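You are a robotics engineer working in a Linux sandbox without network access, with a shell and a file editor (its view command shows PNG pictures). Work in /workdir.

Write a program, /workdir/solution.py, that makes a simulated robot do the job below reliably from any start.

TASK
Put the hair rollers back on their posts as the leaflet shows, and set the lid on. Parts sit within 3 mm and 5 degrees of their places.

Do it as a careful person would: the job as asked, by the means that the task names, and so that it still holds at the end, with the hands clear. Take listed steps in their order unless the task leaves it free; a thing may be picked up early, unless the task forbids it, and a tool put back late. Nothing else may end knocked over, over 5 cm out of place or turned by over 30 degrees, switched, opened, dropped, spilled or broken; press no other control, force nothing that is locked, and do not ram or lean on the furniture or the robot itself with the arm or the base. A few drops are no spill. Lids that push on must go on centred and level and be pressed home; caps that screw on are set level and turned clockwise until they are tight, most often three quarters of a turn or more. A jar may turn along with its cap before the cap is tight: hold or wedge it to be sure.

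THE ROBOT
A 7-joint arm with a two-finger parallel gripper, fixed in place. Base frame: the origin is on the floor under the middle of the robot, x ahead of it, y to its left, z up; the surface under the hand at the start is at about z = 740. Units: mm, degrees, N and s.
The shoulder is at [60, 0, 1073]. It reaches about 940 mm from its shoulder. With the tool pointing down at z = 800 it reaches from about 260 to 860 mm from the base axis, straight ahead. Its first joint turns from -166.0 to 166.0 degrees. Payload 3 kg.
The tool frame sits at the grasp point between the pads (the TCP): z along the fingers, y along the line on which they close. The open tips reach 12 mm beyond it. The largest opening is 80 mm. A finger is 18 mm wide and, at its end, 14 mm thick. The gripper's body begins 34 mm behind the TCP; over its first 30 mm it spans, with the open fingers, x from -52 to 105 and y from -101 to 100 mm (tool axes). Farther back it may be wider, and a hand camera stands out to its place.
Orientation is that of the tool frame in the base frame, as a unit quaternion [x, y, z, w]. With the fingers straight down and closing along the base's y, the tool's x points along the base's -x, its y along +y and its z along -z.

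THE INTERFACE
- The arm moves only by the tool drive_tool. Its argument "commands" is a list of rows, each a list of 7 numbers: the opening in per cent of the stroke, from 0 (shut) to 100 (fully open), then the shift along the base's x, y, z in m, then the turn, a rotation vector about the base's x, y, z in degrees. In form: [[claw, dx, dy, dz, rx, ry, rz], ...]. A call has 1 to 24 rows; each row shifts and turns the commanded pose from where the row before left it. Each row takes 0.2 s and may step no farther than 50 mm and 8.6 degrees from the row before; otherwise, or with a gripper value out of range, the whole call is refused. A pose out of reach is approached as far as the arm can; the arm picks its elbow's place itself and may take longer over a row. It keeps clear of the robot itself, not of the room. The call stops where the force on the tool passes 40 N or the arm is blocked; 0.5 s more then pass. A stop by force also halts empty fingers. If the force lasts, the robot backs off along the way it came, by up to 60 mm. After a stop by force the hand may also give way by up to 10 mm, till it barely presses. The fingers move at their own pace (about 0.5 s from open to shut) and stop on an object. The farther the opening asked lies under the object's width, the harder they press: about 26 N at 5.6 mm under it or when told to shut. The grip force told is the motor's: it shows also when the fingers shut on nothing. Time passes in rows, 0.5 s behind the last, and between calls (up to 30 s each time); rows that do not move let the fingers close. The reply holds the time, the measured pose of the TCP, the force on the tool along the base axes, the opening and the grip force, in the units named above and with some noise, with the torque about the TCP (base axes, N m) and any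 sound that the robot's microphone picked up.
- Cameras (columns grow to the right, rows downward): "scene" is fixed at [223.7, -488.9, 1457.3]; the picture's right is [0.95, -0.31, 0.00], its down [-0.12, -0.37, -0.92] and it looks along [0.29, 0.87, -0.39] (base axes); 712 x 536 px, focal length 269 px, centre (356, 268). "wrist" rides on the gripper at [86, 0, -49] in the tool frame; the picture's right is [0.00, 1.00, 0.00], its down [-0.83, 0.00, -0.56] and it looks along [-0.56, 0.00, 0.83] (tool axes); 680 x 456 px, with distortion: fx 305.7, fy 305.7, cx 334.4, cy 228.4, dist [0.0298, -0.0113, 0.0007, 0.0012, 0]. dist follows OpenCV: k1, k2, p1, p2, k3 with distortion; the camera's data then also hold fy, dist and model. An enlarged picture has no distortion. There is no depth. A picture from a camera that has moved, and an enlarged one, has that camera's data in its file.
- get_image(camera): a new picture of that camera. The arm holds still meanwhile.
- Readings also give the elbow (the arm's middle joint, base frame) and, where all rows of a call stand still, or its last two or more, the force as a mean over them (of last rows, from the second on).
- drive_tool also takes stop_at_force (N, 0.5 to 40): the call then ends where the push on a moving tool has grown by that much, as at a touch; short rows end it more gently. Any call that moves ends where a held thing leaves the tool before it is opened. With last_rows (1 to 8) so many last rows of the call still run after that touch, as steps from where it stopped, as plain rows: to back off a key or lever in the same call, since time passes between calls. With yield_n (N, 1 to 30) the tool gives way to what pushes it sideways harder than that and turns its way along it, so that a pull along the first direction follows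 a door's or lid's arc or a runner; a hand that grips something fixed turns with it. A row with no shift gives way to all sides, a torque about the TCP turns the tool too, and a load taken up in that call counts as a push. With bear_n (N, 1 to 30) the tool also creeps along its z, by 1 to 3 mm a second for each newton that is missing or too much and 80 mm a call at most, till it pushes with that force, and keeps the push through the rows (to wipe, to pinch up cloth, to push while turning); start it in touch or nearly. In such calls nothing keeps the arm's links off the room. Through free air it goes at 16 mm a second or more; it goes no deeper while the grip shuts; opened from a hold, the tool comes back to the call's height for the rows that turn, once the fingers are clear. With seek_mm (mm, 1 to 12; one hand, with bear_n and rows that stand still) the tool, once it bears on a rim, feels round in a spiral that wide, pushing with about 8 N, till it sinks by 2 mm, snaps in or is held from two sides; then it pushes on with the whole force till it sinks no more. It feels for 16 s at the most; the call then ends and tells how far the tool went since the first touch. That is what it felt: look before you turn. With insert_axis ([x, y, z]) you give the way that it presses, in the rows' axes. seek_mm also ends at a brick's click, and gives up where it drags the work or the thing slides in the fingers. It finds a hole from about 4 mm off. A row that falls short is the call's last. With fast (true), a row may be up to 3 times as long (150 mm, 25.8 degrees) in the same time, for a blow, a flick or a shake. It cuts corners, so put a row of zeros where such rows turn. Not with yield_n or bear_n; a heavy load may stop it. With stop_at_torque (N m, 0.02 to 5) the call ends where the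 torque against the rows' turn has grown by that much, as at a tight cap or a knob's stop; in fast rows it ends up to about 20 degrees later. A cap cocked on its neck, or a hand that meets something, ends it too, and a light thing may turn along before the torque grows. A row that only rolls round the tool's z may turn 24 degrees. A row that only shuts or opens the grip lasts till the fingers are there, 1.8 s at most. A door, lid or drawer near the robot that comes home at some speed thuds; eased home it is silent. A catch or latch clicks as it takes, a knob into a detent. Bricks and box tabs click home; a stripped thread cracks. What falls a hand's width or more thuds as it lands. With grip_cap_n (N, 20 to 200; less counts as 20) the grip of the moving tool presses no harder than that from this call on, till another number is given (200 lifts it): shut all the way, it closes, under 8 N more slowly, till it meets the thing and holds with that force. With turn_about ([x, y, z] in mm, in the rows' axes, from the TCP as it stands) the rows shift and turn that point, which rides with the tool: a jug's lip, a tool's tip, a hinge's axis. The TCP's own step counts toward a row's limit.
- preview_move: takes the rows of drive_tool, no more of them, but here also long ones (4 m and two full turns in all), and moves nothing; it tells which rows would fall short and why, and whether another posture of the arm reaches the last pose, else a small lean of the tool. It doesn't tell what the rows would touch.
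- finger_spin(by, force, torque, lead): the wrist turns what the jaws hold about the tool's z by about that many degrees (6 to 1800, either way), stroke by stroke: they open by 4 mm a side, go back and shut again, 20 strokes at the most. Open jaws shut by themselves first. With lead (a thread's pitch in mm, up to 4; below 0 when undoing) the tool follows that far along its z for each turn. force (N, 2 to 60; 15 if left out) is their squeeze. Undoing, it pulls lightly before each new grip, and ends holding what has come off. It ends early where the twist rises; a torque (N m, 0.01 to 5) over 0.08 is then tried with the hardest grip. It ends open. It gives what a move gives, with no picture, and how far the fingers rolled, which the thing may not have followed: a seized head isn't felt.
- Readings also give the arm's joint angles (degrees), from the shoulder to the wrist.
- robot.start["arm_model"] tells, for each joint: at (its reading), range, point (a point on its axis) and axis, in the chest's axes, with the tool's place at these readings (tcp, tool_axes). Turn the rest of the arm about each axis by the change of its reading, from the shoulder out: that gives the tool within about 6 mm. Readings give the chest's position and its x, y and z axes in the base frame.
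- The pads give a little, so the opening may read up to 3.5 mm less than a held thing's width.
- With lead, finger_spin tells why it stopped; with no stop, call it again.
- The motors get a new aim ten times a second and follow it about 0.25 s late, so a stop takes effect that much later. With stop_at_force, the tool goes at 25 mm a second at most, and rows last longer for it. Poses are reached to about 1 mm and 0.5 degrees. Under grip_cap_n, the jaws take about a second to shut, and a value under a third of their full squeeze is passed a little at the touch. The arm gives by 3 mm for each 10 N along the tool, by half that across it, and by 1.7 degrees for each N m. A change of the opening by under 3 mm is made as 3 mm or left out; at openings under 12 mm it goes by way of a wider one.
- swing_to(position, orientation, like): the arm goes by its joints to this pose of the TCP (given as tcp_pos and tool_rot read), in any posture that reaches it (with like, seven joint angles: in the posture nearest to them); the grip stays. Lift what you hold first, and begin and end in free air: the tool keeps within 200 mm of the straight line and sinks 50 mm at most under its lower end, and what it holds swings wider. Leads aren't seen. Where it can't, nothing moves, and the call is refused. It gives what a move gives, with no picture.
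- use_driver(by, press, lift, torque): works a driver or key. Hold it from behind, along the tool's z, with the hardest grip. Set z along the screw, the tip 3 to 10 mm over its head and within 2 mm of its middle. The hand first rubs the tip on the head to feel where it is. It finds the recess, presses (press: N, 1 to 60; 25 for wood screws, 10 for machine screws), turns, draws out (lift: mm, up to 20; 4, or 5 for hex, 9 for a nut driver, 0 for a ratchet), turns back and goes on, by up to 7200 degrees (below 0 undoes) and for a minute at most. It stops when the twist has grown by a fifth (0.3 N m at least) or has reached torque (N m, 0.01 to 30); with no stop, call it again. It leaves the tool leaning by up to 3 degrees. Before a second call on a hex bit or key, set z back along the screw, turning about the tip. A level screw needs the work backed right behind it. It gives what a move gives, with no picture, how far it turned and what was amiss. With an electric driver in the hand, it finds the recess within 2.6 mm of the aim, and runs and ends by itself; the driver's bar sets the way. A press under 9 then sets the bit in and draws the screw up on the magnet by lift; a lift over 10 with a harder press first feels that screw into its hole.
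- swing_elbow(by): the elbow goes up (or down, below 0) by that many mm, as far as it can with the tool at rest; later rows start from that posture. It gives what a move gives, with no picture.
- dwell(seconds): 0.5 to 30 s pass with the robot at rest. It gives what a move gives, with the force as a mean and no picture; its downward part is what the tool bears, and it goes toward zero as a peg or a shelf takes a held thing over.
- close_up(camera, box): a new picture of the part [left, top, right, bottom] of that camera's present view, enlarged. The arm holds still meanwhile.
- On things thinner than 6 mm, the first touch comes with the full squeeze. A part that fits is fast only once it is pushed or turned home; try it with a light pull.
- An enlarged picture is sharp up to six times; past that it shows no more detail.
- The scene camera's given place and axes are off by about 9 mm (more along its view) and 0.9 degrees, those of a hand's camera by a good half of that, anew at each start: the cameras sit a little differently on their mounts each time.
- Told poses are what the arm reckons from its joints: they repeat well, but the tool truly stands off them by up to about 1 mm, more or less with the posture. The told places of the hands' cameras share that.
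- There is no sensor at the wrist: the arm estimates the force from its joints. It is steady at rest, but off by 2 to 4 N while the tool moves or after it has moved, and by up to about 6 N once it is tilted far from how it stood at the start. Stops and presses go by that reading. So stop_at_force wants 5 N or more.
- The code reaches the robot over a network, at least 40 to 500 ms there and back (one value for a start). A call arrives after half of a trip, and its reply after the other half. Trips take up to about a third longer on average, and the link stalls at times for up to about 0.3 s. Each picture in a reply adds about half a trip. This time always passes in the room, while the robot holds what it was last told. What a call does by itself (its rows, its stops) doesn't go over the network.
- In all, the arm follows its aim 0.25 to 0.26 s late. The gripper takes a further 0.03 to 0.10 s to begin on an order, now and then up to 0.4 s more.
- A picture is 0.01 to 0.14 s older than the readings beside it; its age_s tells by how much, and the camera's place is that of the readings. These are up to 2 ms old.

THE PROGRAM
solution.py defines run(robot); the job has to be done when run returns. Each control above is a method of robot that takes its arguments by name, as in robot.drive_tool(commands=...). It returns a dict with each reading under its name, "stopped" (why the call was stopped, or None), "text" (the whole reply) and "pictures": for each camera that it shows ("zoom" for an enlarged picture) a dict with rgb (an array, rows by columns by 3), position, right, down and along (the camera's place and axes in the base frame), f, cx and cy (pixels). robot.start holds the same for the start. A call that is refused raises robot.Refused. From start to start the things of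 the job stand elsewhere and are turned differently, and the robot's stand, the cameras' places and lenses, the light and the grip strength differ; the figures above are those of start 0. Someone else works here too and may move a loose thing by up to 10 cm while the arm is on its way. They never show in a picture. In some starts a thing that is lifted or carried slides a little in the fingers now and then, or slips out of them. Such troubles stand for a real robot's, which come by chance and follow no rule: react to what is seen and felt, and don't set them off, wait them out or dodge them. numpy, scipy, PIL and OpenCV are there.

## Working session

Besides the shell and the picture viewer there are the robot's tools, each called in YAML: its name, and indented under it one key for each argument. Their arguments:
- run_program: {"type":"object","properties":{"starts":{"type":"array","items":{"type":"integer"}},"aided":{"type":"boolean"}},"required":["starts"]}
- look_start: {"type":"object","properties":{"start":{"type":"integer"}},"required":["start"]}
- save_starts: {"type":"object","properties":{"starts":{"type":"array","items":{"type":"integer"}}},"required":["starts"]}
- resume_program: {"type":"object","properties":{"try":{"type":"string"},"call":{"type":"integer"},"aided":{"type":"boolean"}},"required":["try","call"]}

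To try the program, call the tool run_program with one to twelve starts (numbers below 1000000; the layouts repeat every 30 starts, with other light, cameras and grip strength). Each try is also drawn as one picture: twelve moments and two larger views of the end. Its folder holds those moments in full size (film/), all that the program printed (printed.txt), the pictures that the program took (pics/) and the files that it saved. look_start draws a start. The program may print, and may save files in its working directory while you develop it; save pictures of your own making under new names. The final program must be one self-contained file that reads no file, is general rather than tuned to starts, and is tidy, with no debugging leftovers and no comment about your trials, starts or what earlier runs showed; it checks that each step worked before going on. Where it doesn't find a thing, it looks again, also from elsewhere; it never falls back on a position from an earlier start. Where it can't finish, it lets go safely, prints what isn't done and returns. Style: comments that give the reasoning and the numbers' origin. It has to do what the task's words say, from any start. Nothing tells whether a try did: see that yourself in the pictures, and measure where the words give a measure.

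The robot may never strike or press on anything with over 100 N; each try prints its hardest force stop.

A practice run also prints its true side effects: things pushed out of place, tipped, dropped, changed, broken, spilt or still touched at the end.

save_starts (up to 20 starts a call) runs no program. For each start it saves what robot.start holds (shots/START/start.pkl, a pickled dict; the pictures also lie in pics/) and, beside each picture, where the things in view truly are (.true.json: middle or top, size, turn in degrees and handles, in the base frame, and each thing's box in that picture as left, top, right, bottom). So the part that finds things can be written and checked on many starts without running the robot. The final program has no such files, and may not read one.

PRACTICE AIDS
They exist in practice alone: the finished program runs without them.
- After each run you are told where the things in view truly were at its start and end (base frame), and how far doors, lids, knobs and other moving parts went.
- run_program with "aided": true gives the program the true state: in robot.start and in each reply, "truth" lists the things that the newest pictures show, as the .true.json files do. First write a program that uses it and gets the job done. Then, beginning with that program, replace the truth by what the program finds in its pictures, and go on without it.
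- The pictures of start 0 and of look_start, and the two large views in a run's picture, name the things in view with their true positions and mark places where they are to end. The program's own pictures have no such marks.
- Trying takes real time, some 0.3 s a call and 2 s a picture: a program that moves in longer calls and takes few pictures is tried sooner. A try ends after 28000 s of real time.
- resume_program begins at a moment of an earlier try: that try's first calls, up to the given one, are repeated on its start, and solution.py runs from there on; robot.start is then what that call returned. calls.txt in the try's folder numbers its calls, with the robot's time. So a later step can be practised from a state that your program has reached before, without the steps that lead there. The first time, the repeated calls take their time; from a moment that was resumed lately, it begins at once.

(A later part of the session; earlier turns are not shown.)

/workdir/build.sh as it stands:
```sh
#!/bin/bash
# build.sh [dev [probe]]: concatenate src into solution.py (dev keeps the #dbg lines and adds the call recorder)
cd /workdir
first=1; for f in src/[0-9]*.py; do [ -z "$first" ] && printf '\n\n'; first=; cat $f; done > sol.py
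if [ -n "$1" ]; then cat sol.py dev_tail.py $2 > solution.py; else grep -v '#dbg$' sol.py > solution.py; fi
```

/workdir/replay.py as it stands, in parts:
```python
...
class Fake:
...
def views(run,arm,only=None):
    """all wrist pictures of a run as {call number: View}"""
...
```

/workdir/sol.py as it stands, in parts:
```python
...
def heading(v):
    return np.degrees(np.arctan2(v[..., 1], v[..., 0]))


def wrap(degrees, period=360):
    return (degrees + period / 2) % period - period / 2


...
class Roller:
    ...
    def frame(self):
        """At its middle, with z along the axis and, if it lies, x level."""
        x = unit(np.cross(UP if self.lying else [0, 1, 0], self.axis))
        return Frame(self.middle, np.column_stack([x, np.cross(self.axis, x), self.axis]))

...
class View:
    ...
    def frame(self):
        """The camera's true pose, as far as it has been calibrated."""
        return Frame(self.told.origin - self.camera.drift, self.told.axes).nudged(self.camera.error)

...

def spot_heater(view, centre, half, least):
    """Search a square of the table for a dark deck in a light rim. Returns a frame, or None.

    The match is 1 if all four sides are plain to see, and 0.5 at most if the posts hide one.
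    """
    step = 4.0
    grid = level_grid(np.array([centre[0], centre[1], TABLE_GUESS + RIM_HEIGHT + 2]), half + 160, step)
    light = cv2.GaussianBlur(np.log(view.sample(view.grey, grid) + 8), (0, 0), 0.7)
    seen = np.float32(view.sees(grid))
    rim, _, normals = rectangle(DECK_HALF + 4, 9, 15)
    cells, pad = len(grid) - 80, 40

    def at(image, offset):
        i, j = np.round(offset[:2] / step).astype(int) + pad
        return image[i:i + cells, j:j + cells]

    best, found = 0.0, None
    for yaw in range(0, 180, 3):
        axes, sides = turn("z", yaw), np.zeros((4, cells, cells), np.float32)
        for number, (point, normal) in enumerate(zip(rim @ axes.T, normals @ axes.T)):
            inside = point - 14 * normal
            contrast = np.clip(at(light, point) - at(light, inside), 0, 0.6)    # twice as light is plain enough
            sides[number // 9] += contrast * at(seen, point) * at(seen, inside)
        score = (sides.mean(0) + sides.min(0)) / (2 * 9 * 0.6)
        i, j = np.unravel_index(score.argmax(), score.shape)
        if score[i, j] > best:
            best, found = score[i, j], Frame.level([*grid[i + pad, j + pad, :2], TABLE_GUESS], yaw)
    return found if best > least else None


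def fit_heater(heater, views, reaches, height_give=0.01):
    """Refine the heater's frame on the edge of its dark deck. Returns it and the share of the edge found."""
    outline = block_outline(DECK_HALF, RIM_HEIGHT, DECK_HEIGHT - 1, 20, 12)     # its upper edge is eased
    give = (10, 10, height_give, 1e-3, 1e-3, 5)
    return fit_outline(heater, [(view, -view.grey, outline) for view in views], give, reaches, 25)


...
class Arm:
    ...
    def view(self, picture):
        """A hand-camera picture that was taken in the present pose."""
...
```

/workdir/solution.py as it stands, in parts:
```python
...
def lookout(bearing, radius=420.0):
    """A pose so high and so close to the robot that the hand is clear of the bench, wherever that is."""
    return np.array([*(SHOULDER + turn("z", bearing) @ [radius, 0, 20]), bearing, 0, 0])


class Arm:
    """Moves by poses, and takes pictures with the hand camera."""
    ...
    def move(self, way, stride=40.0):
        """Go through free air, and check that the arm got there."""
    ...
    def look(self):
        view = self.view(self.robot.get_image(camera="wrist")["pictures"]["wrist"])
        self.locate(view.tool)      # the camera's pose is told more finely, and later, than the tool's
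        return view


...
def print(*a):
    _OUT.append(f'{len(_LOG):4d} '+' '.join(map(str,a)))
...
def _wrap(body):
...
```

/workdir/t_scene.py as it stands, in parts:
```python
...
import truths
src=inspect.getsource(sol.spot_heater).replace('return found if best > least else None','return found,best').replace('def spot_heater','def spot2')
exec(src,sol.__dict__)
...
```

View /workdir/v/s431.png

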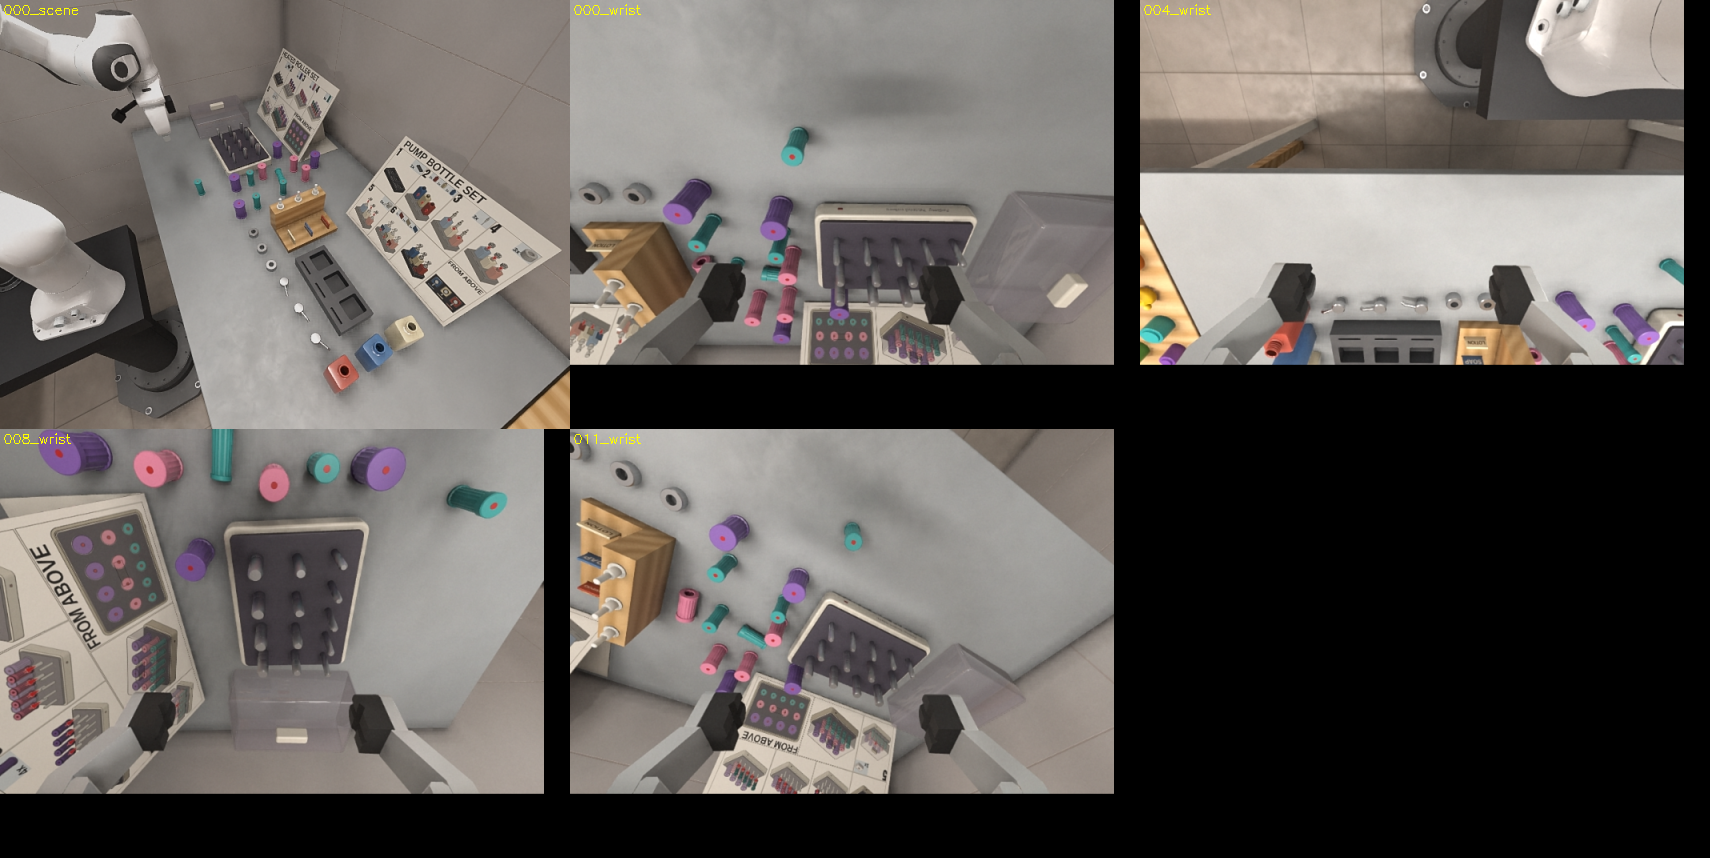

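```bash
cd /workdir; cat > dev_look.py <<'E'
def _probe(robot):
    arm=Arm(robot)
    for b in (30,65,100,-5,-40,50):
        try: arm.move([lookout(b)])
        except Setback as e: print('Setback',b,e)
        arm.look()
run=_wrap(_probe)
E
./build.sh dev dev_look.py; sed -n 1,30p truths.py | cut -c1-200
```

```text
import json
def things(s):
    out={}
    for c in ('scene','wrist'):
        for t in json.load(open(f'shots/{s}/pics/000_{c}.true.json'))['things']:
            out[(t['name'],tuple(t['centre']))]=t
    return list(out.values())
if __name__=='__main__':
  for s in range(30):
    T=things(s)
    print('--',s, {n:sum(t['name'].startswith(n) for t in T) for n in ('large','medium','small')})
    for t in T:
        if 'hair' not in t['name'] or t['tilt']>0: print('   ',t['name'],t['centre'],t['size'],t['yaw'],t['tilt'],t['foot_top_z'])
HY={0:330,1:380,2:380,3:430,4:330,5:380,6:380,8:430,9:430,10:430,11:380,12:430,13:330,14:430,15:480,16:330,18:330,19:430,20:330,21:430,22:330,24:330,25:330,26:430,27:380,28:430,29:330}
HEAT={k:(635,y,0) for k,y in HY.items()}; HEAT.update({7:(428,541,45),23:(357,612,45),17:(70,635,90)})
```

run_program:
  starts: [431,315,217,317,321,233]

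```text
start 431: the program ran to its end; ended at 19 s after 12 calls; force stops 0; side effects: none; picture: runs/050_start431/film.png
truly, at the start (base frame, mm): large hair roller middle [549.0, 199.0, 771.0], turned 103.0 degrees; large hair roller middle [518.0, 73.0, 771.0], turned 59.0 degrees; large hair roller middle [769.0, 296.0, 771.0], turned 92.0 degrees; large hair roller middle [871.0, 172.0, 771.0], turned 69.0 degrees; medium hair roller middle [661.0, 207.0, 771.0], turned 73.0 degrees; medium hair roller middle [801.0, 122.0, 771.0], turned 93.0 degrees; medium hair roller middle [787.0, 189.0, 771.0], turned 61.0 degrees; medium hair roller middle [706.0, 38.0, 755.0], turned 94.0 degrees; small hair roller middle [428.0, 238.0, 771.0], turned 80.0 degrees; small hair roller middle [608.0, 195.0, 771.0], turned 85.0 degrees; small hair roller middle [582.0, 79.0, 771.0], turned 62.0 degrees; small hair roller middle [693.0, 96.0, 771.0], turned 88.0 degrees; small hair roller middle [719.0, 174.0, 752.0], turned -11.0 degrees; clear lid middle [640.0, 639.0, 789.0], turned -3.0 degrees; roller heater middle [635.0, 380.0, 784.0], turned -90.0 degrees; screw collar middle [524.0, -20.0, 748.0], turned 90.0 degrees
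truly, at the end (base frame, mm): large hair roller middle [549.0, 199.0, 771.0], turned 103.0 degrees; large hair roller middle [518.0, 73.0, 771.0], turned 59.0 degrees; large hair roller middle [769.0, 296.0, 771.0], turned 92.0 degrees; large hair roller middle [871.0, 172.0, 771.0], turned 69.0 degrees; medium hair roller middle [661.0, 207.0, 771.0], turned 73.0 degrees; medium hair roller middle [801.0, 122.0, 771.0], turned 93.0 degrees; medium hair roller middle [787.0, 189.0, 771.0], turned 61.0 degrees; medium hair roller middle [706.0, 38.0, 755.0], turned 94.0 degrees; small hair roller middle [428.0, 238.0, 771.0], turned 80.0 degrees; small hair roller middle [608.0, 195.0, 771.0], turned 85.0 degrees; small hair roller middle [582.0, 79.0, 771.0], turned 62.0 degrees; small hair roller middle [693.0, 96.0, 771.0], turned 88.0 degrees; small hair roller middle [719.0, 174.0, 752.0], turned -11.0 degrees; clear lid middle [640.0, 639.0, 789.0], turned -3.0 degrees
10 s;

start 315: the program ran to its end; ended at 21 s after 12 calls; force stops 0; side effects: none; picture: runs/050_start315/film.png
truly, at the start (base frame, mm): large hair roller middle [436.0, 323.0, 771.0], turned 73.0 degrees; large hair roller middle [416.0, 229.0, 771.0], turned 102.0 degrees; large hair roller middle [674.0, 292.0, 771.0], turned 88.0 degrees; large hair roller middle [783.0, 360.0, 771.0], turned 106.0 degrees; medium hair roller middle [509.0, 294.0, 771.0], turned 83.0 degrees; medium hair roller middle [587.0, 248.0, 771.0], turned 93.0 degrees; medium hair roller middle [774.0, 431.0, 771.0], turned 107.0 degrees; medium hair roller middle [751.0, 172.0, 755.0], turned 61.0 degrees; small hair roller middle [542.0, 231.0, 771.0], turned 83.0 degrees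; small hair roller middle [493.0, 350.0, 771.0], turned 61.0 degrees; small hair roller middle [601.0, 199.0, 771.0], turned 68.0 degrees; small hair roller middle [782.0, 237.0, 771.0], turned 88.0 degrees; small hair roller middle [729.0, 268.0, 752.0], turned 1.0 degrees; clear lid middle [573.0, 741.0, 789.0], turned 3.0 degrees; roller heater middle [635.0, 480.0, 784.0], turned -90.0 degrees
truly, at the end (base frame, mm): large hair roller middle [436.0, 323.0, 771.0], turned 73.0 degrees; large hair roller middle [416.0, 229.0, 771.0], turned 102.0 degrees; large hair roller middle [674.0, 292.0, 771.0], turned 88.0 degrees; large hair roller middle [783.0, 360.0, 771.0], turned 106.0 degrees; medium hair roller middle [509.0, 294.0, 771.0], turned 83.0 degrees; medium hair roller middle [587.0, 248.0, 771.0], turned 93.0 degrees; medium hair roller middle [774.0, 431.0, 771.0], turned 107.0 degrees; medium hair roller middle [751.0, 172.0, 755.0], turned 61.0 degrees; small hair roller middle [542.0, 231.0, 771.0], turned 83.0 degrees; small hair roller middle [493.0, 350.0, 771.0], turned 61.0 degrees; small hair roller middle [601.0, 199.0, 771.0], turned 68.0 degrees; small hair roller middle [782.0, 237.0, 771.0], turned 88.0 degrees; small hair roller middle [729.0, 268.0, 752.0], turned 1.0 degrees; clear lid middle [573.0, 741.0, 789.0], turned 3.0 degrees
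11 s;

start 217: the program ran to its end; ended at 20 s after 12 calls; force stops 0; side effects: none; picture: runs/050_start217/film.png
truly, at the start (base frame, mm): large hair roller middle [395.0, 326.0, 771.0], turned 159.0 degrees; large hair roller middle [497.0, 181.0, 771.0], turned 136.0 degrees; large hair roller middle [589.0, 438.0, 771.0], turned 128.0 degrees; large hair roller middle [717.0, 465.0, 771.0], turned 142.0 degrees; medium hair roller middle [482.0, 344.0, 771.0], turned 131.0 degrees; medium hair roller middle [591.0, 286.0, 771.0], turned 109.0 degrees; medium hair roller middle [606.0, 586.0, 771.0], turned 140.0 degrees; medium hair roller middle [702.0, 353.0, 755.0], turned 138.0 degrees; small hair roller middle [531.0, 261.0, 771.0], turned 47.0 degrees; small hair roller middle [516.0, 395.0, 771.0], turned 111.0 degrees; small hair roller middle [560.0, 357.0, 771.0], turned -95.0 degrees; small hair roller middle [652.0, 528.0, 771.0], turned 107.0 degrees; small hair roller middle [672.0, 422.0, 752.0], turned 66.0 degrees; clear lid middle [251.0, 702.0, 789.0], turned 50.0 degrees; roller heater middle [428.0, 541.0, 784.0], turned -45.0 degrees
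truly, at the end (base frame, mm): large hair roller middle [395.0, 326.0, 771.0], turned 159.0 degrees; large hair roller middle [497.0, 181.0, 771.0], turned 136.0 degrees; large hair roller middle [589.0, 438.0, 771.0], turned 128.0 degrees; large hair roller middle [717.0, 465.0, 771.0], turned 142.0 degrees; medium hair roller middle [482.0, 344.0, 771.0], turned 131.0 degrees; medium hair roller middle [591.0, 286.0, 771.0], turned 109.0 degrees; medium hair roller middle [606.0, 586.0, 771.0], turned 140.0 degrees; medium hair roller middle [702.0, 353.0, 755.0], turned 138.0 degrees; small hair roller middle [531.0, 261.0, 771.0], turned 47.0 degrees; small hair roller middle [516.0, 395.0, 771.0], turned 111.0 degrees; small hair roller middle [560.0, 357.0, 771.0], turned -95.0 degrees; small hair roller middle [652.0, 528.0, 771.0], turned 107.0 degrees; small hair roller middle [672.0, 422.0, 752.0], turned 66.0 degrees; clear lid middle [251.0, 702.0, 789.0], turned 50.0 degrees; roller heater middle [428.0, 541.0, 784.0], turned -45.0 degrees
11 s;

start 317: the program ran to its end; ended at 24 s after 12 calls; force stops 0; side effects: none; picture: runs/050_start317/film.png
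truly, at the start (base frame, mm): large hair roller middle [227.0, 457.0, 771.0], turned -154.0 degrees; large hair roller middle [365.0, 441.0, 771.0], turned -145.0 degrees; large hair roller middle [253.0, 666.0, 771.0], turned 168.0 degrees; large hair roller middle [323.0, 781.0, 771.0], turned -158.0 degrees; medium hair roller middle [250.0, 548.0, 771.0], turned -148.0 degrees; medium hair roller middle [427.0, 654.0, 771.0], turned -172.0 degrees; medium hair roller middle [156.0, 799.0, 771.0], turned -163.0 degrees; medium hair roller middle [403.0, 761.0, 755.0], turned -173.0 degrees; small hair roller middle [328.0, 573.0, 771.0], turned 142.0 degrees; small hair roller middle [135.0, 478.0, 771.0], turned 170.0 degrees; small hair roller middle [400.0, 502.0, 771.0], turned 168.0 degrees; small hair roller middle [317.0, 665.0, 771.0], turned -145.0 degrees; small hair roller middle [290.0, 721.0, 752.0], turned 81.0 degrees; clear lid middle [-185.0, 633.0, 789.0], turned 80.0 degrees; screw collar middle [470.0, 524.0, 748.0], turned 180.0 degrees; white pump middle [480.0, 618.0, 812.0], turned 180.0 degrees
truly, at the end (base frame, mm): large hair roller middle [227.0, 457.0, 771.0], turned -154.0 degrees; large hair roller middle [365.0, 441.0, 771.0], turned -145.0 degrees; large hair roller middle [253.0, 666.0, 771.0], turned 168.0 degrees; large hair roller middle [323.0, 781.0, 771.0], turned -158.0 degrees; medium hair roller middle [250.0, 548.0, 771.0], turned -148.0 degrees; medium hair roller middle [427.0, 654.0, 771.0], turned -172.0 degrees; medium hair roller middle [156.0, 799.0, 771.0], turned -163.0 degrees; medium hair roller middle [403.0, 761.0, 755.0], turned -173.0 degrees; small hair roller middle [328.0, 573.0, 771.0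], turned 142.0 degrees; small hair roller middle [135.0, 478.0, 771.0], turned 170.0 degrees; small hair roller middle [400.0, 502.0, 771.0], turned 168.0 degrees; small hair roller middle [317.0, 665.0, 771.0], turned -145.0 degrees; small hair roller middle [290.0, 721.0, 752.0], turned 81.0 degrees; clear lid middle [-185.0, 633.0, 789.0], turned 80.0 degrees; screw collar middle [470.0, 524.0, 748.0], turned 180.0 degrees; white pump middle [480.0, 618.0, 812.0], turned 180.0 degrees
12 s;

start 321: the program ran to its end; ended at 21 s after 12 calls; force stops 0; side effects: none; picture: runs/050_start321/film.png
truly, at the start (base frame, mm): large hair roller middle [462.0, 340.0, 771.0], turned 103.0 degrees; large hair roller middle [444.0, 134.0, 771.0], turned 109.0 degrees; large hair roller middle [670.0, 255.0, 771.0], turned 90.0 degrees; large hair roller middle [801.0, 170.0, 771.0], turned 66.0 degrees; medium hair roller middle [551.0, 235.0, 771.0], turned 73.0 degrees; medium hair roller middle [592.0, 168.0, 771.0], turned 82.0 degrees; medium hair roller middle [795.0, 231.0, 771.0], turned 100.0 degrees; medium hair roller middle [873.0, 151.0, 755.0], turned 93.0 degrees; small hair roller middle [481.0, 283.0, 771.0], turned 67.0 degrees; small hair roller middle [601.0, 247.0, 771.0], turned 103.0 degrees; small hair roller middle [617.0, 96.0, 771.0], turned 58.0 degrees; small hair roller middle [666.0, 155.0, 771.0], turned 80.0 degrees; small hair roller middle [744.0, 210.0, 752.0], turned -7.0 degrees; clear lid middle [644.0, 672.0, 789.0], turned -5.0 degrees
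truly, at the end (base frame, mm): large hair roller middle [462.0, 340.0, 771.0], turned 103.0 degrees; large hair roller middle [444.0, 134.0, 771.0], turned 109.0 degrees; large hair roller middle [670.0, 255.0, 771.0], turned 90.0 degrees; large hair roller middle [801.0, 170.0, 771.0], turned 66.0 degrees; medium hair roller middle [551.0, 235.0, 771.0], turned 73.0 degrees; medium hair roller middle [592.0, 168.0, 771.0], turned 82.0 degrees; medium hair roller middle [795.0, 231.0, 771.0], turned 100.0 degrees; medium hair roller middle [873.0, 151.0, 755.0], turned 93.0 degrees; small hair roller middle [481.0, 283.0, 771.0], turned 67.0 degrees; small hair roller middle [601.0, 247.0, 771.0], turned 103.0 degrees; small hair roller middle [617.0, 96.0, 771.0], turned 58.0 degrees; small hair roller middle [666.0, 155.0, 771.0], turned 80.0 degrees; small hair roller middle [744.0, 210.0, 752.0], turned -7.0 degrees; clear lid middle [644.0, 672.0, 789.0], turned -5.0 degrees
11 s;

start 233: the program ran to its end; ended at 21 s after 12 calls; force stops 0; side effects: none; picture: runs/050_start233/film.png
truly, at the start (base frame, mm): large hair roller middle [272.0, 445.0, 771.0], turned 162.0 degrees; large hair roller middle [411.0, 412.0, 771.0], turned 156.0 degrees; large hair roller middle [522.0, 493.0, 771.0], turned 143.0 degrees; large hair roller middle [637.0, 541.0, 771.0], turned 153.0 degrees; medium hair roller middle [507.0, 406.0, 771.0], turned 139.0 degrees; medium hair roller middle [616.0, 435.0, 771.0], turned 97.0 degrees; medium hair roller middle [546.0, 625.0, 771.0], turned 149.0 degrees; medium hair roller middle [733.0, 558.0, 755.0], turned 127.0 degrees; small hair roller middle [313.0, 379.0, 771.0], turned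 131.0 degrees; small hair roller middle [462.0, 472.0, 771.0], turned 148.0 degrees; small hair roller middle [541.0, 319.0, 771.0], turned -42.0 degrees; small hair roller middle [551.0, 443.0, 771.0], turned 129.0 degrees; small hair roller middle [572.0, 527.0, 752.0], turned 45.0 degrees; clear lid middle [170.0, 803.0, 789.0], turned 40.0 degrees; roller heater middle [357.0, 612.0, 784.0], turned -45.0 degrees
truly, at the end (base frame, mm): large hair roller middle [272.0, 445.0, 771.0], turned 162.0 degrees; large hair roller middle [411.0, 412.0, 771.0], turned 156.0 degrees; large hair roller middle [522.0, 493.0, 771.0], turned 143.0 degrees; large hair roller middle [637.0, 541.0, 771.0], turned 153.0 degrees; medium hair roller middle [507.0, 406.0, 771.0], turned 139.0 degrees; medium hair roller middle [616.0, 435.0, 771.0], turned 97.0 degrees; medium hair roller middle [546.0, 625.0, 771.0], turned 149.0 degrees; medium hair roller middle [733.0, 558.0, 755.0], turned 127.0 degrees; small hair roller middle [313.0, 379.0, 771.0], turned 131.0 degrees; small hair roller middle [462.0, 472.0, 771.0], turned 148.0 degrees; small hair roller middle [541.0, 319.0, 771.0], turned -42.0 degrees; small hair roller middle [551.0, 443.0, 771.0], turned 129.0 degrees; small hair roller middle [572.0, 527.0, 752.0], turned 45.0 degrees; clear lid middle [170.0, 803.0, 789.0], turned 40.0 degrees; white pump middle [635.0, 310.0, 812.0], turned 135.0 degrees; screw collar middle [561.0, 250.0, 748.0], turned 135.0 degrees
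11 s;
```

```bash
cd /workdir; cp final_045.py solution.py; cat > t_look.py <<'E'
import glob,numpy as np,inspect,replay,truths
import sol
from sol import *
src=inspect.getsource(sol.spot_heater).replace('return found if best > least else None','return found,best').replace('def spot_heater','def spot2')
exec(src,sol.__dict__)
for run in sorted(glob.glob('runs/050_*')):
    run=run[5:]; s=int(run.split('start')[1]); hx,hy,hyaw=truths.HEAT[s%30]
    r=replay.Fake(run); arm=Arm(r); V=[arm.view(r.start['pictures']['wrist'])]+list(replay.views(run,arm).values())
    out=[]
    for b,v in zip(('st',30,65,100,-5,-40,50),V):
        g,sc=sol.spot2(v,v.frame.origin,550,0)
        if g is None: out.append(f'{b}:none'); continue
        f,found=fit_heater(g,[v],(12,8,5,3),height_give=5)
        out.append(f'{b}:{sc:.2f}/{found:.2f} d{np.hypot(g.origin[0]-hx,g.origin[1]-hy):.0f} a{wrap(g.yaw-hyaw,180):.0f}')
    print(s,round(heading(np.array([hx-60,hy]))),' | '.join(out))
E
python3 t_look.py
```

```text
217 56 st:0.61/0.83 d5 a-3 | 30:0.73/0.88 d5 a0 | 65:0.84/0.91 d7 a0 | 100:0.20/0.91 d25 a-3 | -5:0.40/0.44 d651 a0 | -40:0.22/0.09 d1070 a6 | 50:0.82/0.91 d4 a0
233 64 st:0.43/0.83 d6 a-3 | 30:0.44/0.68 d540 a-90 | 65:0.72/0.90 d2 a0 | 100:0.30/0.80 d42 a-90 | -5:0.37/0.61 d542 a-90 | -40:0.19/0.34 d813 a-6 | 50:0.66/0.84 d2 a0
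315 40 st:0.51/0.84 d2 a-6 | 30:0.43/0.89 d7 a3 | 65:0.33/0.61 d41 a-90 | 100:0.26/0.37 d1061 a-3 | -5:0.33/0.12 d670 a-21 | -40:0.35/0.17 d665 a27 | 50:0.46/0.81 d6 a-9
317 89 st:0.32/0.14 d484 a-15 | 30:0.28/0.17 d641 a-9 | 65:0.64/0.85 d7 a3 | 100:0.80/0.91 d7 a-0 | -5:0.19/0.31 d1179 a54 | -40:0.24/0.34 d1568 a-0 | 50:0.46/0.61 d596 a-90
321 37 st:0.45/0.61 d47 a87 | 30:0.51/0.90 d7 a3 | 65:0.50/0.82 d6 a-6 | 100:0.25/0.30 d1030 a-90 | -5:0.38/0.59 d658 a0 | -40:0.35/0.38 d668 a3 | 50:0.52/0.85 d1 a-3
431 33 st:0.48/0.89 d8 a0 | 30:0.70/0.88 d9 a0 | 65:0.64/0.91 d10 a-3 | 100:0.24/0.26 d1005 a51 | -5:0.43/0.51 d652 a-3 | -40:0.38/0.20 d761 a-9 | 50:0.75/0.82 d4 a0
```

```bash
cd /workdir && wc -l src/*.py && cat src/80_survey.py
```

```text
   192 src/10_parts.py
   271 src/30_plan.py
   376 src/35_grasp.py
   719 src/40_view.py
   151 src/60_arm.py
   274 src/80_survey.py
   394 src/85_job.py
  2377 total
# ---------------------------------------------------------------------------------
# Getting about and finding things
# ---------------------------------------------------------------------------------

# Heights over the table at which a carried part clears the seated rollers by 28 or 18 mm.
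CARRY_HEIGHT = DECK_HEIGHT + 2 * ROLLER_LENGTH - GRIP_DEPTH + 28    # of the TCP, with a roller
LID_CARRY_HEIGHT = DECK_HEIGHT + ROLLER_LENGTH + 18                 # of the lid's lower edge
# Looks over the table as (x, y, yaw, slant, distance) from the heater's site. They cover it from
# the front edge to the leaflet, and from all sides, which is what the calibration needs.
ROUND_OF_LOOKS = ((0, -10, 0, 15, 270), (-130, -200, -10, 15, 290), (20, -240, -70, 25, 280),
                  (170, -240, -10, 20, 270), (40, -200, 70, 25, 290), (90, -110, 150, 15, 270))
# More looks, at the places where only a roller that was dropped or moved gets to.
WIDER_LOOKS = ((-220, 0, 0, 15, 300), (-220, 230, 10, 15, 300), (60, 240, 20, 25, 300), (150, 60, 0, 15, 260),
               (-230, -380, -20, 15, 300), (280, -300, -20, 35, 320), (20, -440, -40, 20, 330))
# Looks for the lid as (x, y, yaw), and at one thing from several sides as (yaw, slant).
LID_LOOKS = ((-70, 240, 0), (60, 240, 40), (0, 0, 0), (-190, 200, 70), (-200, -50, 0), (60, -250, 0), (0, 260, 90))
CLOSE_LOOKS = ((0, 10), (-55, 38), (55, 38), (0, 45), (120, 25))


class Survey:
    """Keeps the bench's model true to the pictures."""

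    def __init__(self, robot):
        self.robot, self.arm = robot, Arm(robot)
        self.bench = None
        self.held = None        # the roller in the fingers, in the tool frame
        self.held_lid = None    # likewise the lid's frame

    def travel(self, goal):
        """Go to a pose by a way that is high enough for the load and that the arm can follow."""
        height, load = CARRY_HEIGHT, None
        if self.held:
            load = roller_balls(self.held)
        if self.held_lid:
            load = lid_balls(self.held_lid)
            height = LID_CARRY_HEIGHT - (load[:, :3] @ tool_axes(self.arm.pose)[2]).min()
        width = max(self.arm.width, self.arm.claw * STROKE / 100)
        for tangled in (False, True):
            if tangled:     # many turns of the hand can leave the elbow far aside, and a joint at its stop
                self.arm.untangle(heading(self.bench.site.origin - SHOULDER))
            ways = islice(routes(self.bench, self.arm.pose, goal, height, width, load), 12)
            way = next(filter(self.arm.can_go, ways), None)
            if way:
                return self.arm.move(way, 40.0 if load is None else 30.0)
        self.bench.snags.append(goal)
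        raise OutOfReach("the arm finds no way to where it is needed")

    def look_at(self, target, yaws, slant, distance):
        """A view of the target from about there, or None if the hand can't get there."""
        for farther in (0, 40, -30):
            pose = viewpoint(self.bench, target, yaws, slant, distance + farther)
            if pose is not None:
                with suppress(OutOfReach):
                    self.travel(pose)
                    return self.arm.look()
        return None

    def heater_guesses(self):
        """Where the heater seems to be: in the first pictures, then in a sweep of the hand round the robot."""
        pictures = self.robot.start["pictures"]
        yield spot_heater(View(pictures["scene"], Camera()), (250, 250), 650, least=0.25)
        view = self.arm.view(pictures["wrist"])
        yield spot_heater(view, view.frame.origin, 550, least=0.42)
        for bearing in (30, 65, 100, -5, -40):
            self.arm.move([lookout(bearing)])
            view = self.arm.look()
            yield spot_heater(view, view.frame.origin, 550, least=0.42)

    def find_heater(self):
        """Look at each guess from close by, until half the deck's edge bears one out."""
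        for guess in self.heater_guesses():
            if guess is None:
                continue
            away = guess.axes[:, 0] @ (guess.origin - SHOULDER) > 0
            self.bench = Bench(Frame.level(guess.origin, guess.yaw + 180 * (not away)))
            view = self.look_at(guess.outer(UP * DECK_HEIGHT), self.bench.site.yaw, 25, 330)
            if view is None:
                continue
            self.arm.camera.balance(view.rgb)
            starts = filter(None, (guess, spot_heater(view, guess.origin, 120, least=0.2)))
            fits = [fit_heater(start, [view], (12, 8, 5, 3), height_give=5) for start in starts]
            heater, found = max(fits, key=lambda fit: fit[1])
            if found > 0.5:
                yaw = self.bench.site.yaw + wrap(heater.yaw - self.bench.site.yaw, 180)
                self.bench = Bench(Frame.level([*heater.origin[:2], TABLE_GUESS], yaw))
                return
        raise Setback("the heater is not to be seen")

    def refit_heater(self, views):
        """The heater is loose too: fit it where it was, and if that fits poorly search round about."""
        bench = self.bench
        if not views:
            raise Setback("the hand can't get to look at the heater")

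        def fit(guess):
            yaw = bench.heater.yaw + wrap(guess.yaw - bench.heater.yaw, 180)
            return fit_heater(Frame.level([*guess.origin[:2], bench.table], yaw), views, (8, 5, 3, 2))

        heater, found = fit(bench.heater)
        if found < 0.6:
            # Seated rollers hide much of the rim, so a faint match is worth a fit.
            guesses = filter(None, (spot_heater(view, bench.heater.origin, 130, least=0.15) for view in views))
            heater, found = max([(heater, found), *map(fit, guesses)], key=lambda option: option[1])
        print("  refit", bench.heater.inner(heater.origin).round(1), round(heater.yaw - bench.heater.yaw, 1), round(found, 2))  #dbg
        if found < 0.45:
            raise Setback("the heater's edge does not fit the pictures")
        bench.heater = heater

    def look_over_heater(self):
        """Two views of the whole deck, to which the heater's place is fitted afresh."""
        bench = self.bench
        middle = bench.heater.outer((DECK_HEIGHT + ROLLER_LENGTH / 2) * UP)
        views = [self.look_at(middle, bench.site.yaw + yaw, slant, 280) for yaw, slant in ((0, 15), (70, 20))]
        views = list(filter(None, views))
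        self.refit_heater(views)
        return views

    def find_leaflet(self):
        """Locate the leaflet, so that the hand can work close to it. Returns the view that shows it."""
        bench = self.bench
        for aside, distance in ((0, 450), (-100, 400), (80, 500)):
            view = self.look_at(bench.site.outer([LEAFLET_NEAR_X, aside, 50]), bench.site.yaw, 50, distance)
            bench.leaflet = view and find_leaflet(view, bench)
            if bench.leaflet:
                return view

    def look_round(self, looks, shift=(0, 0)):
        site = self.bench.site
        views = [self.look_at(site.outer([x + shift[0], y + shift[1], 40]), site.yaw + yaw, slant, distance)
                 for x, y, yaw, slant, distance in looks]
        return [view for view in views if view]

    def set_up(self):
        """Find the heater, leaflet, lid and rollers, and calibrate the camera on the way."""
        self.find_heater()
        bench, camera = self.bench, self.arm.camera
        leaflet_view = self.find_leaflet()
        views = []
        for shift in ((0, 0), (-50, 40)):
            views += self.look_round(ROUND_OF_LOOKS, shift)
            calibrate(camera, views, bench)
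            dots, miss = calibrate(camera, views, bench)      # once more, as the dots are now found better
            if miss < 0.6:      # about a pixel at these distances
                break
        else:
            raise Setback("the camera could not be calibrated")
        over_table = dots[:, 2] - ROLLER_LENGTH
        table = np.median(np.where(over_table > bench.table + DECK_HEIGHT / 2, over_table - DECK_HEIGHT, over_table))
        bench.site.origin[2] = table
        self.refit_heater(views)
        bench.site = bench.heater
        # The leaflet shows the thick posts at the back; it takes five clear tips to the contrary to overrule that.
        flipped = bench.site @ Frame.level((0, 0, 0), 180)
        if posts_fit(flipped, views) > posts_fit(bench.site, views) + 1.5:
            bench.heater = flipped
        print("posts", [posts_fit(bench.site @ Frame.level((0, 0, 0), flip), views).round(1) for flip in (0, 180)], bench.site.origin.round(1), camera.error.round(2), miss)  #dbg
        if leaflet_view:
            bench.leaflet = find_leaflet(leaflet_view, bench) or bench.leaflet
        self.take_stock(views)
        bench.lid = next(self.lid_sightings(), None)

    def look_again(self):
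        """Take stock from the usual round of looks, and from a wider one if a roller is missing."""
        bench, views = self.bench, []
        before = bench.loose
        bench.lid = next(self.lid_sightings(), bench.lid)
        for looks in (ROUND_OF_LOOKS, WIDER_LOOKS):
            views += self.look_round(looks)
            self.refit_heater(views)
            self.take_stock(views)
            # Only what stands where it stood is taken on trust: a roller that fell may lean or be perched.
            doubtful = [roller for roller in bench.loose if not (roller.upright and same_roller(roller, before))]
            bench.loose = [roller for roller in bench.loose if roller not in doubtful]
            for roller in doubtful:
                self.examine(roller.size, roller.middle)
            for size in filter(bench.missing, SIZES):
                lost = [old.middle for old in before if old.size is size and not same_roller(old, bench.loose)]
                for place in lost + stray_places(views, size, bench):
                    if bench.missing(size) > 0:
                        print("  stray", size.name, place.round())  #dbg
                        self.examine(size, place)
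            print("  stock", sorted(bench.filled), [(r.size.name[0], r.middle.round().tolist(), r.axis.round(1).tolist(), r.top_known) for r in bench.loose if r.examined], len(bench.loose))  #dbg
            if all(bench.missing(size) <= 0 for size in SIZES):
                break

    def close_looks(self, target):
        """Ever longer lists of views of a point from several sides, three at least."""
        views = []
        for yaw, slant in CLOSE_LOOKS:
            view = self.look_at(target, heading(target - SHOULDER) + yaw, slant, 200)
            if view:
                views.append(view)
                if len(views) >= 3:
                    yield views

    def examine(self, size, near):
        """Add the roller of that size near a point to the loose ones, with its pose and which end has the dot."""
        for views in self.close_looks(near):
            roller = fit_anyhow(views, size, self.bench, near)
            # The search spans 60 mm each way, and may have cut off one that is near its edge.
            if roller and np.abs(roller.middle - near)[:2].max() > 45:
                roller = fit_anyhow(views, size, self.bench, roller.middle)
            if roller:
                break
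        else:
            return
        roller.examined = True
        self.bench.loose.append(roller)
        self.read_ends(views)
        for out in sorted((roller.axis, -roller.axis), key=UP.dot, reverse=True):
            if not roller.top_known and out[2] > -0.25:
                face = roller.middle + out * ROLLER_LENGTH / 2
                view = self.look_at(face, heading(-out), np.clip(angle_between(out, UP), 10, 45), 190)
                self.read_ends([view] if view else [])

    def take_stock(self, views):
        """List the loose rollers afresh from several views."""
        bench = self.bench
        bench.filled = {number for number, seat in enumerate(seats(bench.heater))
                        if any(is_seated(view, seat) for view in views)
                        or number in bench.filled and not any(is_empty(view, seat) for view in views)}
        sightings = [(view, roller) for view in views for roller in rollers_in(view, bench)]
        # Dots are surer than outlines, and near sightings surer than far ones.
        sightings.sort(key=lambda s: (not s[1].top_known, np.linalg.norm(s[1].middle - s[0].frame.origin)))
        bench.loose = []
        for _, roller in sightings:
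            if not any(in_each_other(roller, other) for other in bench.loose) and not denied(views, roller, bench):
                bench.loose.append(roller)
        self.read_ends(views)

    def update(self, view):
        """Bring the list of loose rollers up to date with one more picture."""
        bench = self.bench
        kept = [old for old in bench.loose if not denied([view], old, bench)]
        hidden = [old for old in kept if old.examined or not in_sight(view, old.rims(), old, bench).all()]
        seen = rollers_in(view, bench, hidden)
        for new in seen:
            old = same_roller(new, kept)
            if old and old.top_known and not new.top_known:
                new.axis, new.top_known = new.axis * np.sign(new.axis @ old.axis), True
        bench.loose = seen + [old for old in kept if not any(in_each_other(old, new) for new in seen)]
        self.read_ends([view])

    def read_ends(self, views):
        """Settle which end has the dot, for the rollers of which the views show an end."""
        for roller in self.bench.loose:
            votes = 0 if roller.top_known else sum(end_mark(view, roller) for view in views)
            if votes:
                roller.axis, roller.top_known = np.sign(votes) * roller.axis, True

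    def lid_sightings(self):
        """Look for the lid, first where it was last, and yield each place where it seems to be."""
        bench = self.bench
        looks = [(bench.site.outer([x, y, 0]), yaw) for x, y, yaw in LID_LOOKS]
        if bench.lid:
            looks = [(bench.lid.origin, 0), (bench.lid.origin, 60)] + looks
        for place, yaw in looks:
            view = self.look_at(place + HANDLE_LEVEL * UP, bench.site.yaw + yaw, 25, 290)
            lid = view and spot_lid(view, bench)
            if lid:
                yield lid

    def measure_lid(self):
        """Find the lid afresh and measure it from several sides."""
        bench, last = self.bench, self.bench.lid
        for sighting in self.lid_sightings():
            bench.lid = sighting
            for views in self.close_looks(sighting.outer(HANDLE_LEVEL * UP)):
                lid = measure_lid(views, bench)
                if lid:
                    bench.lid = lid
                    return
            bench.lid = last
        raise Setback("the lid is not to be seen")
```

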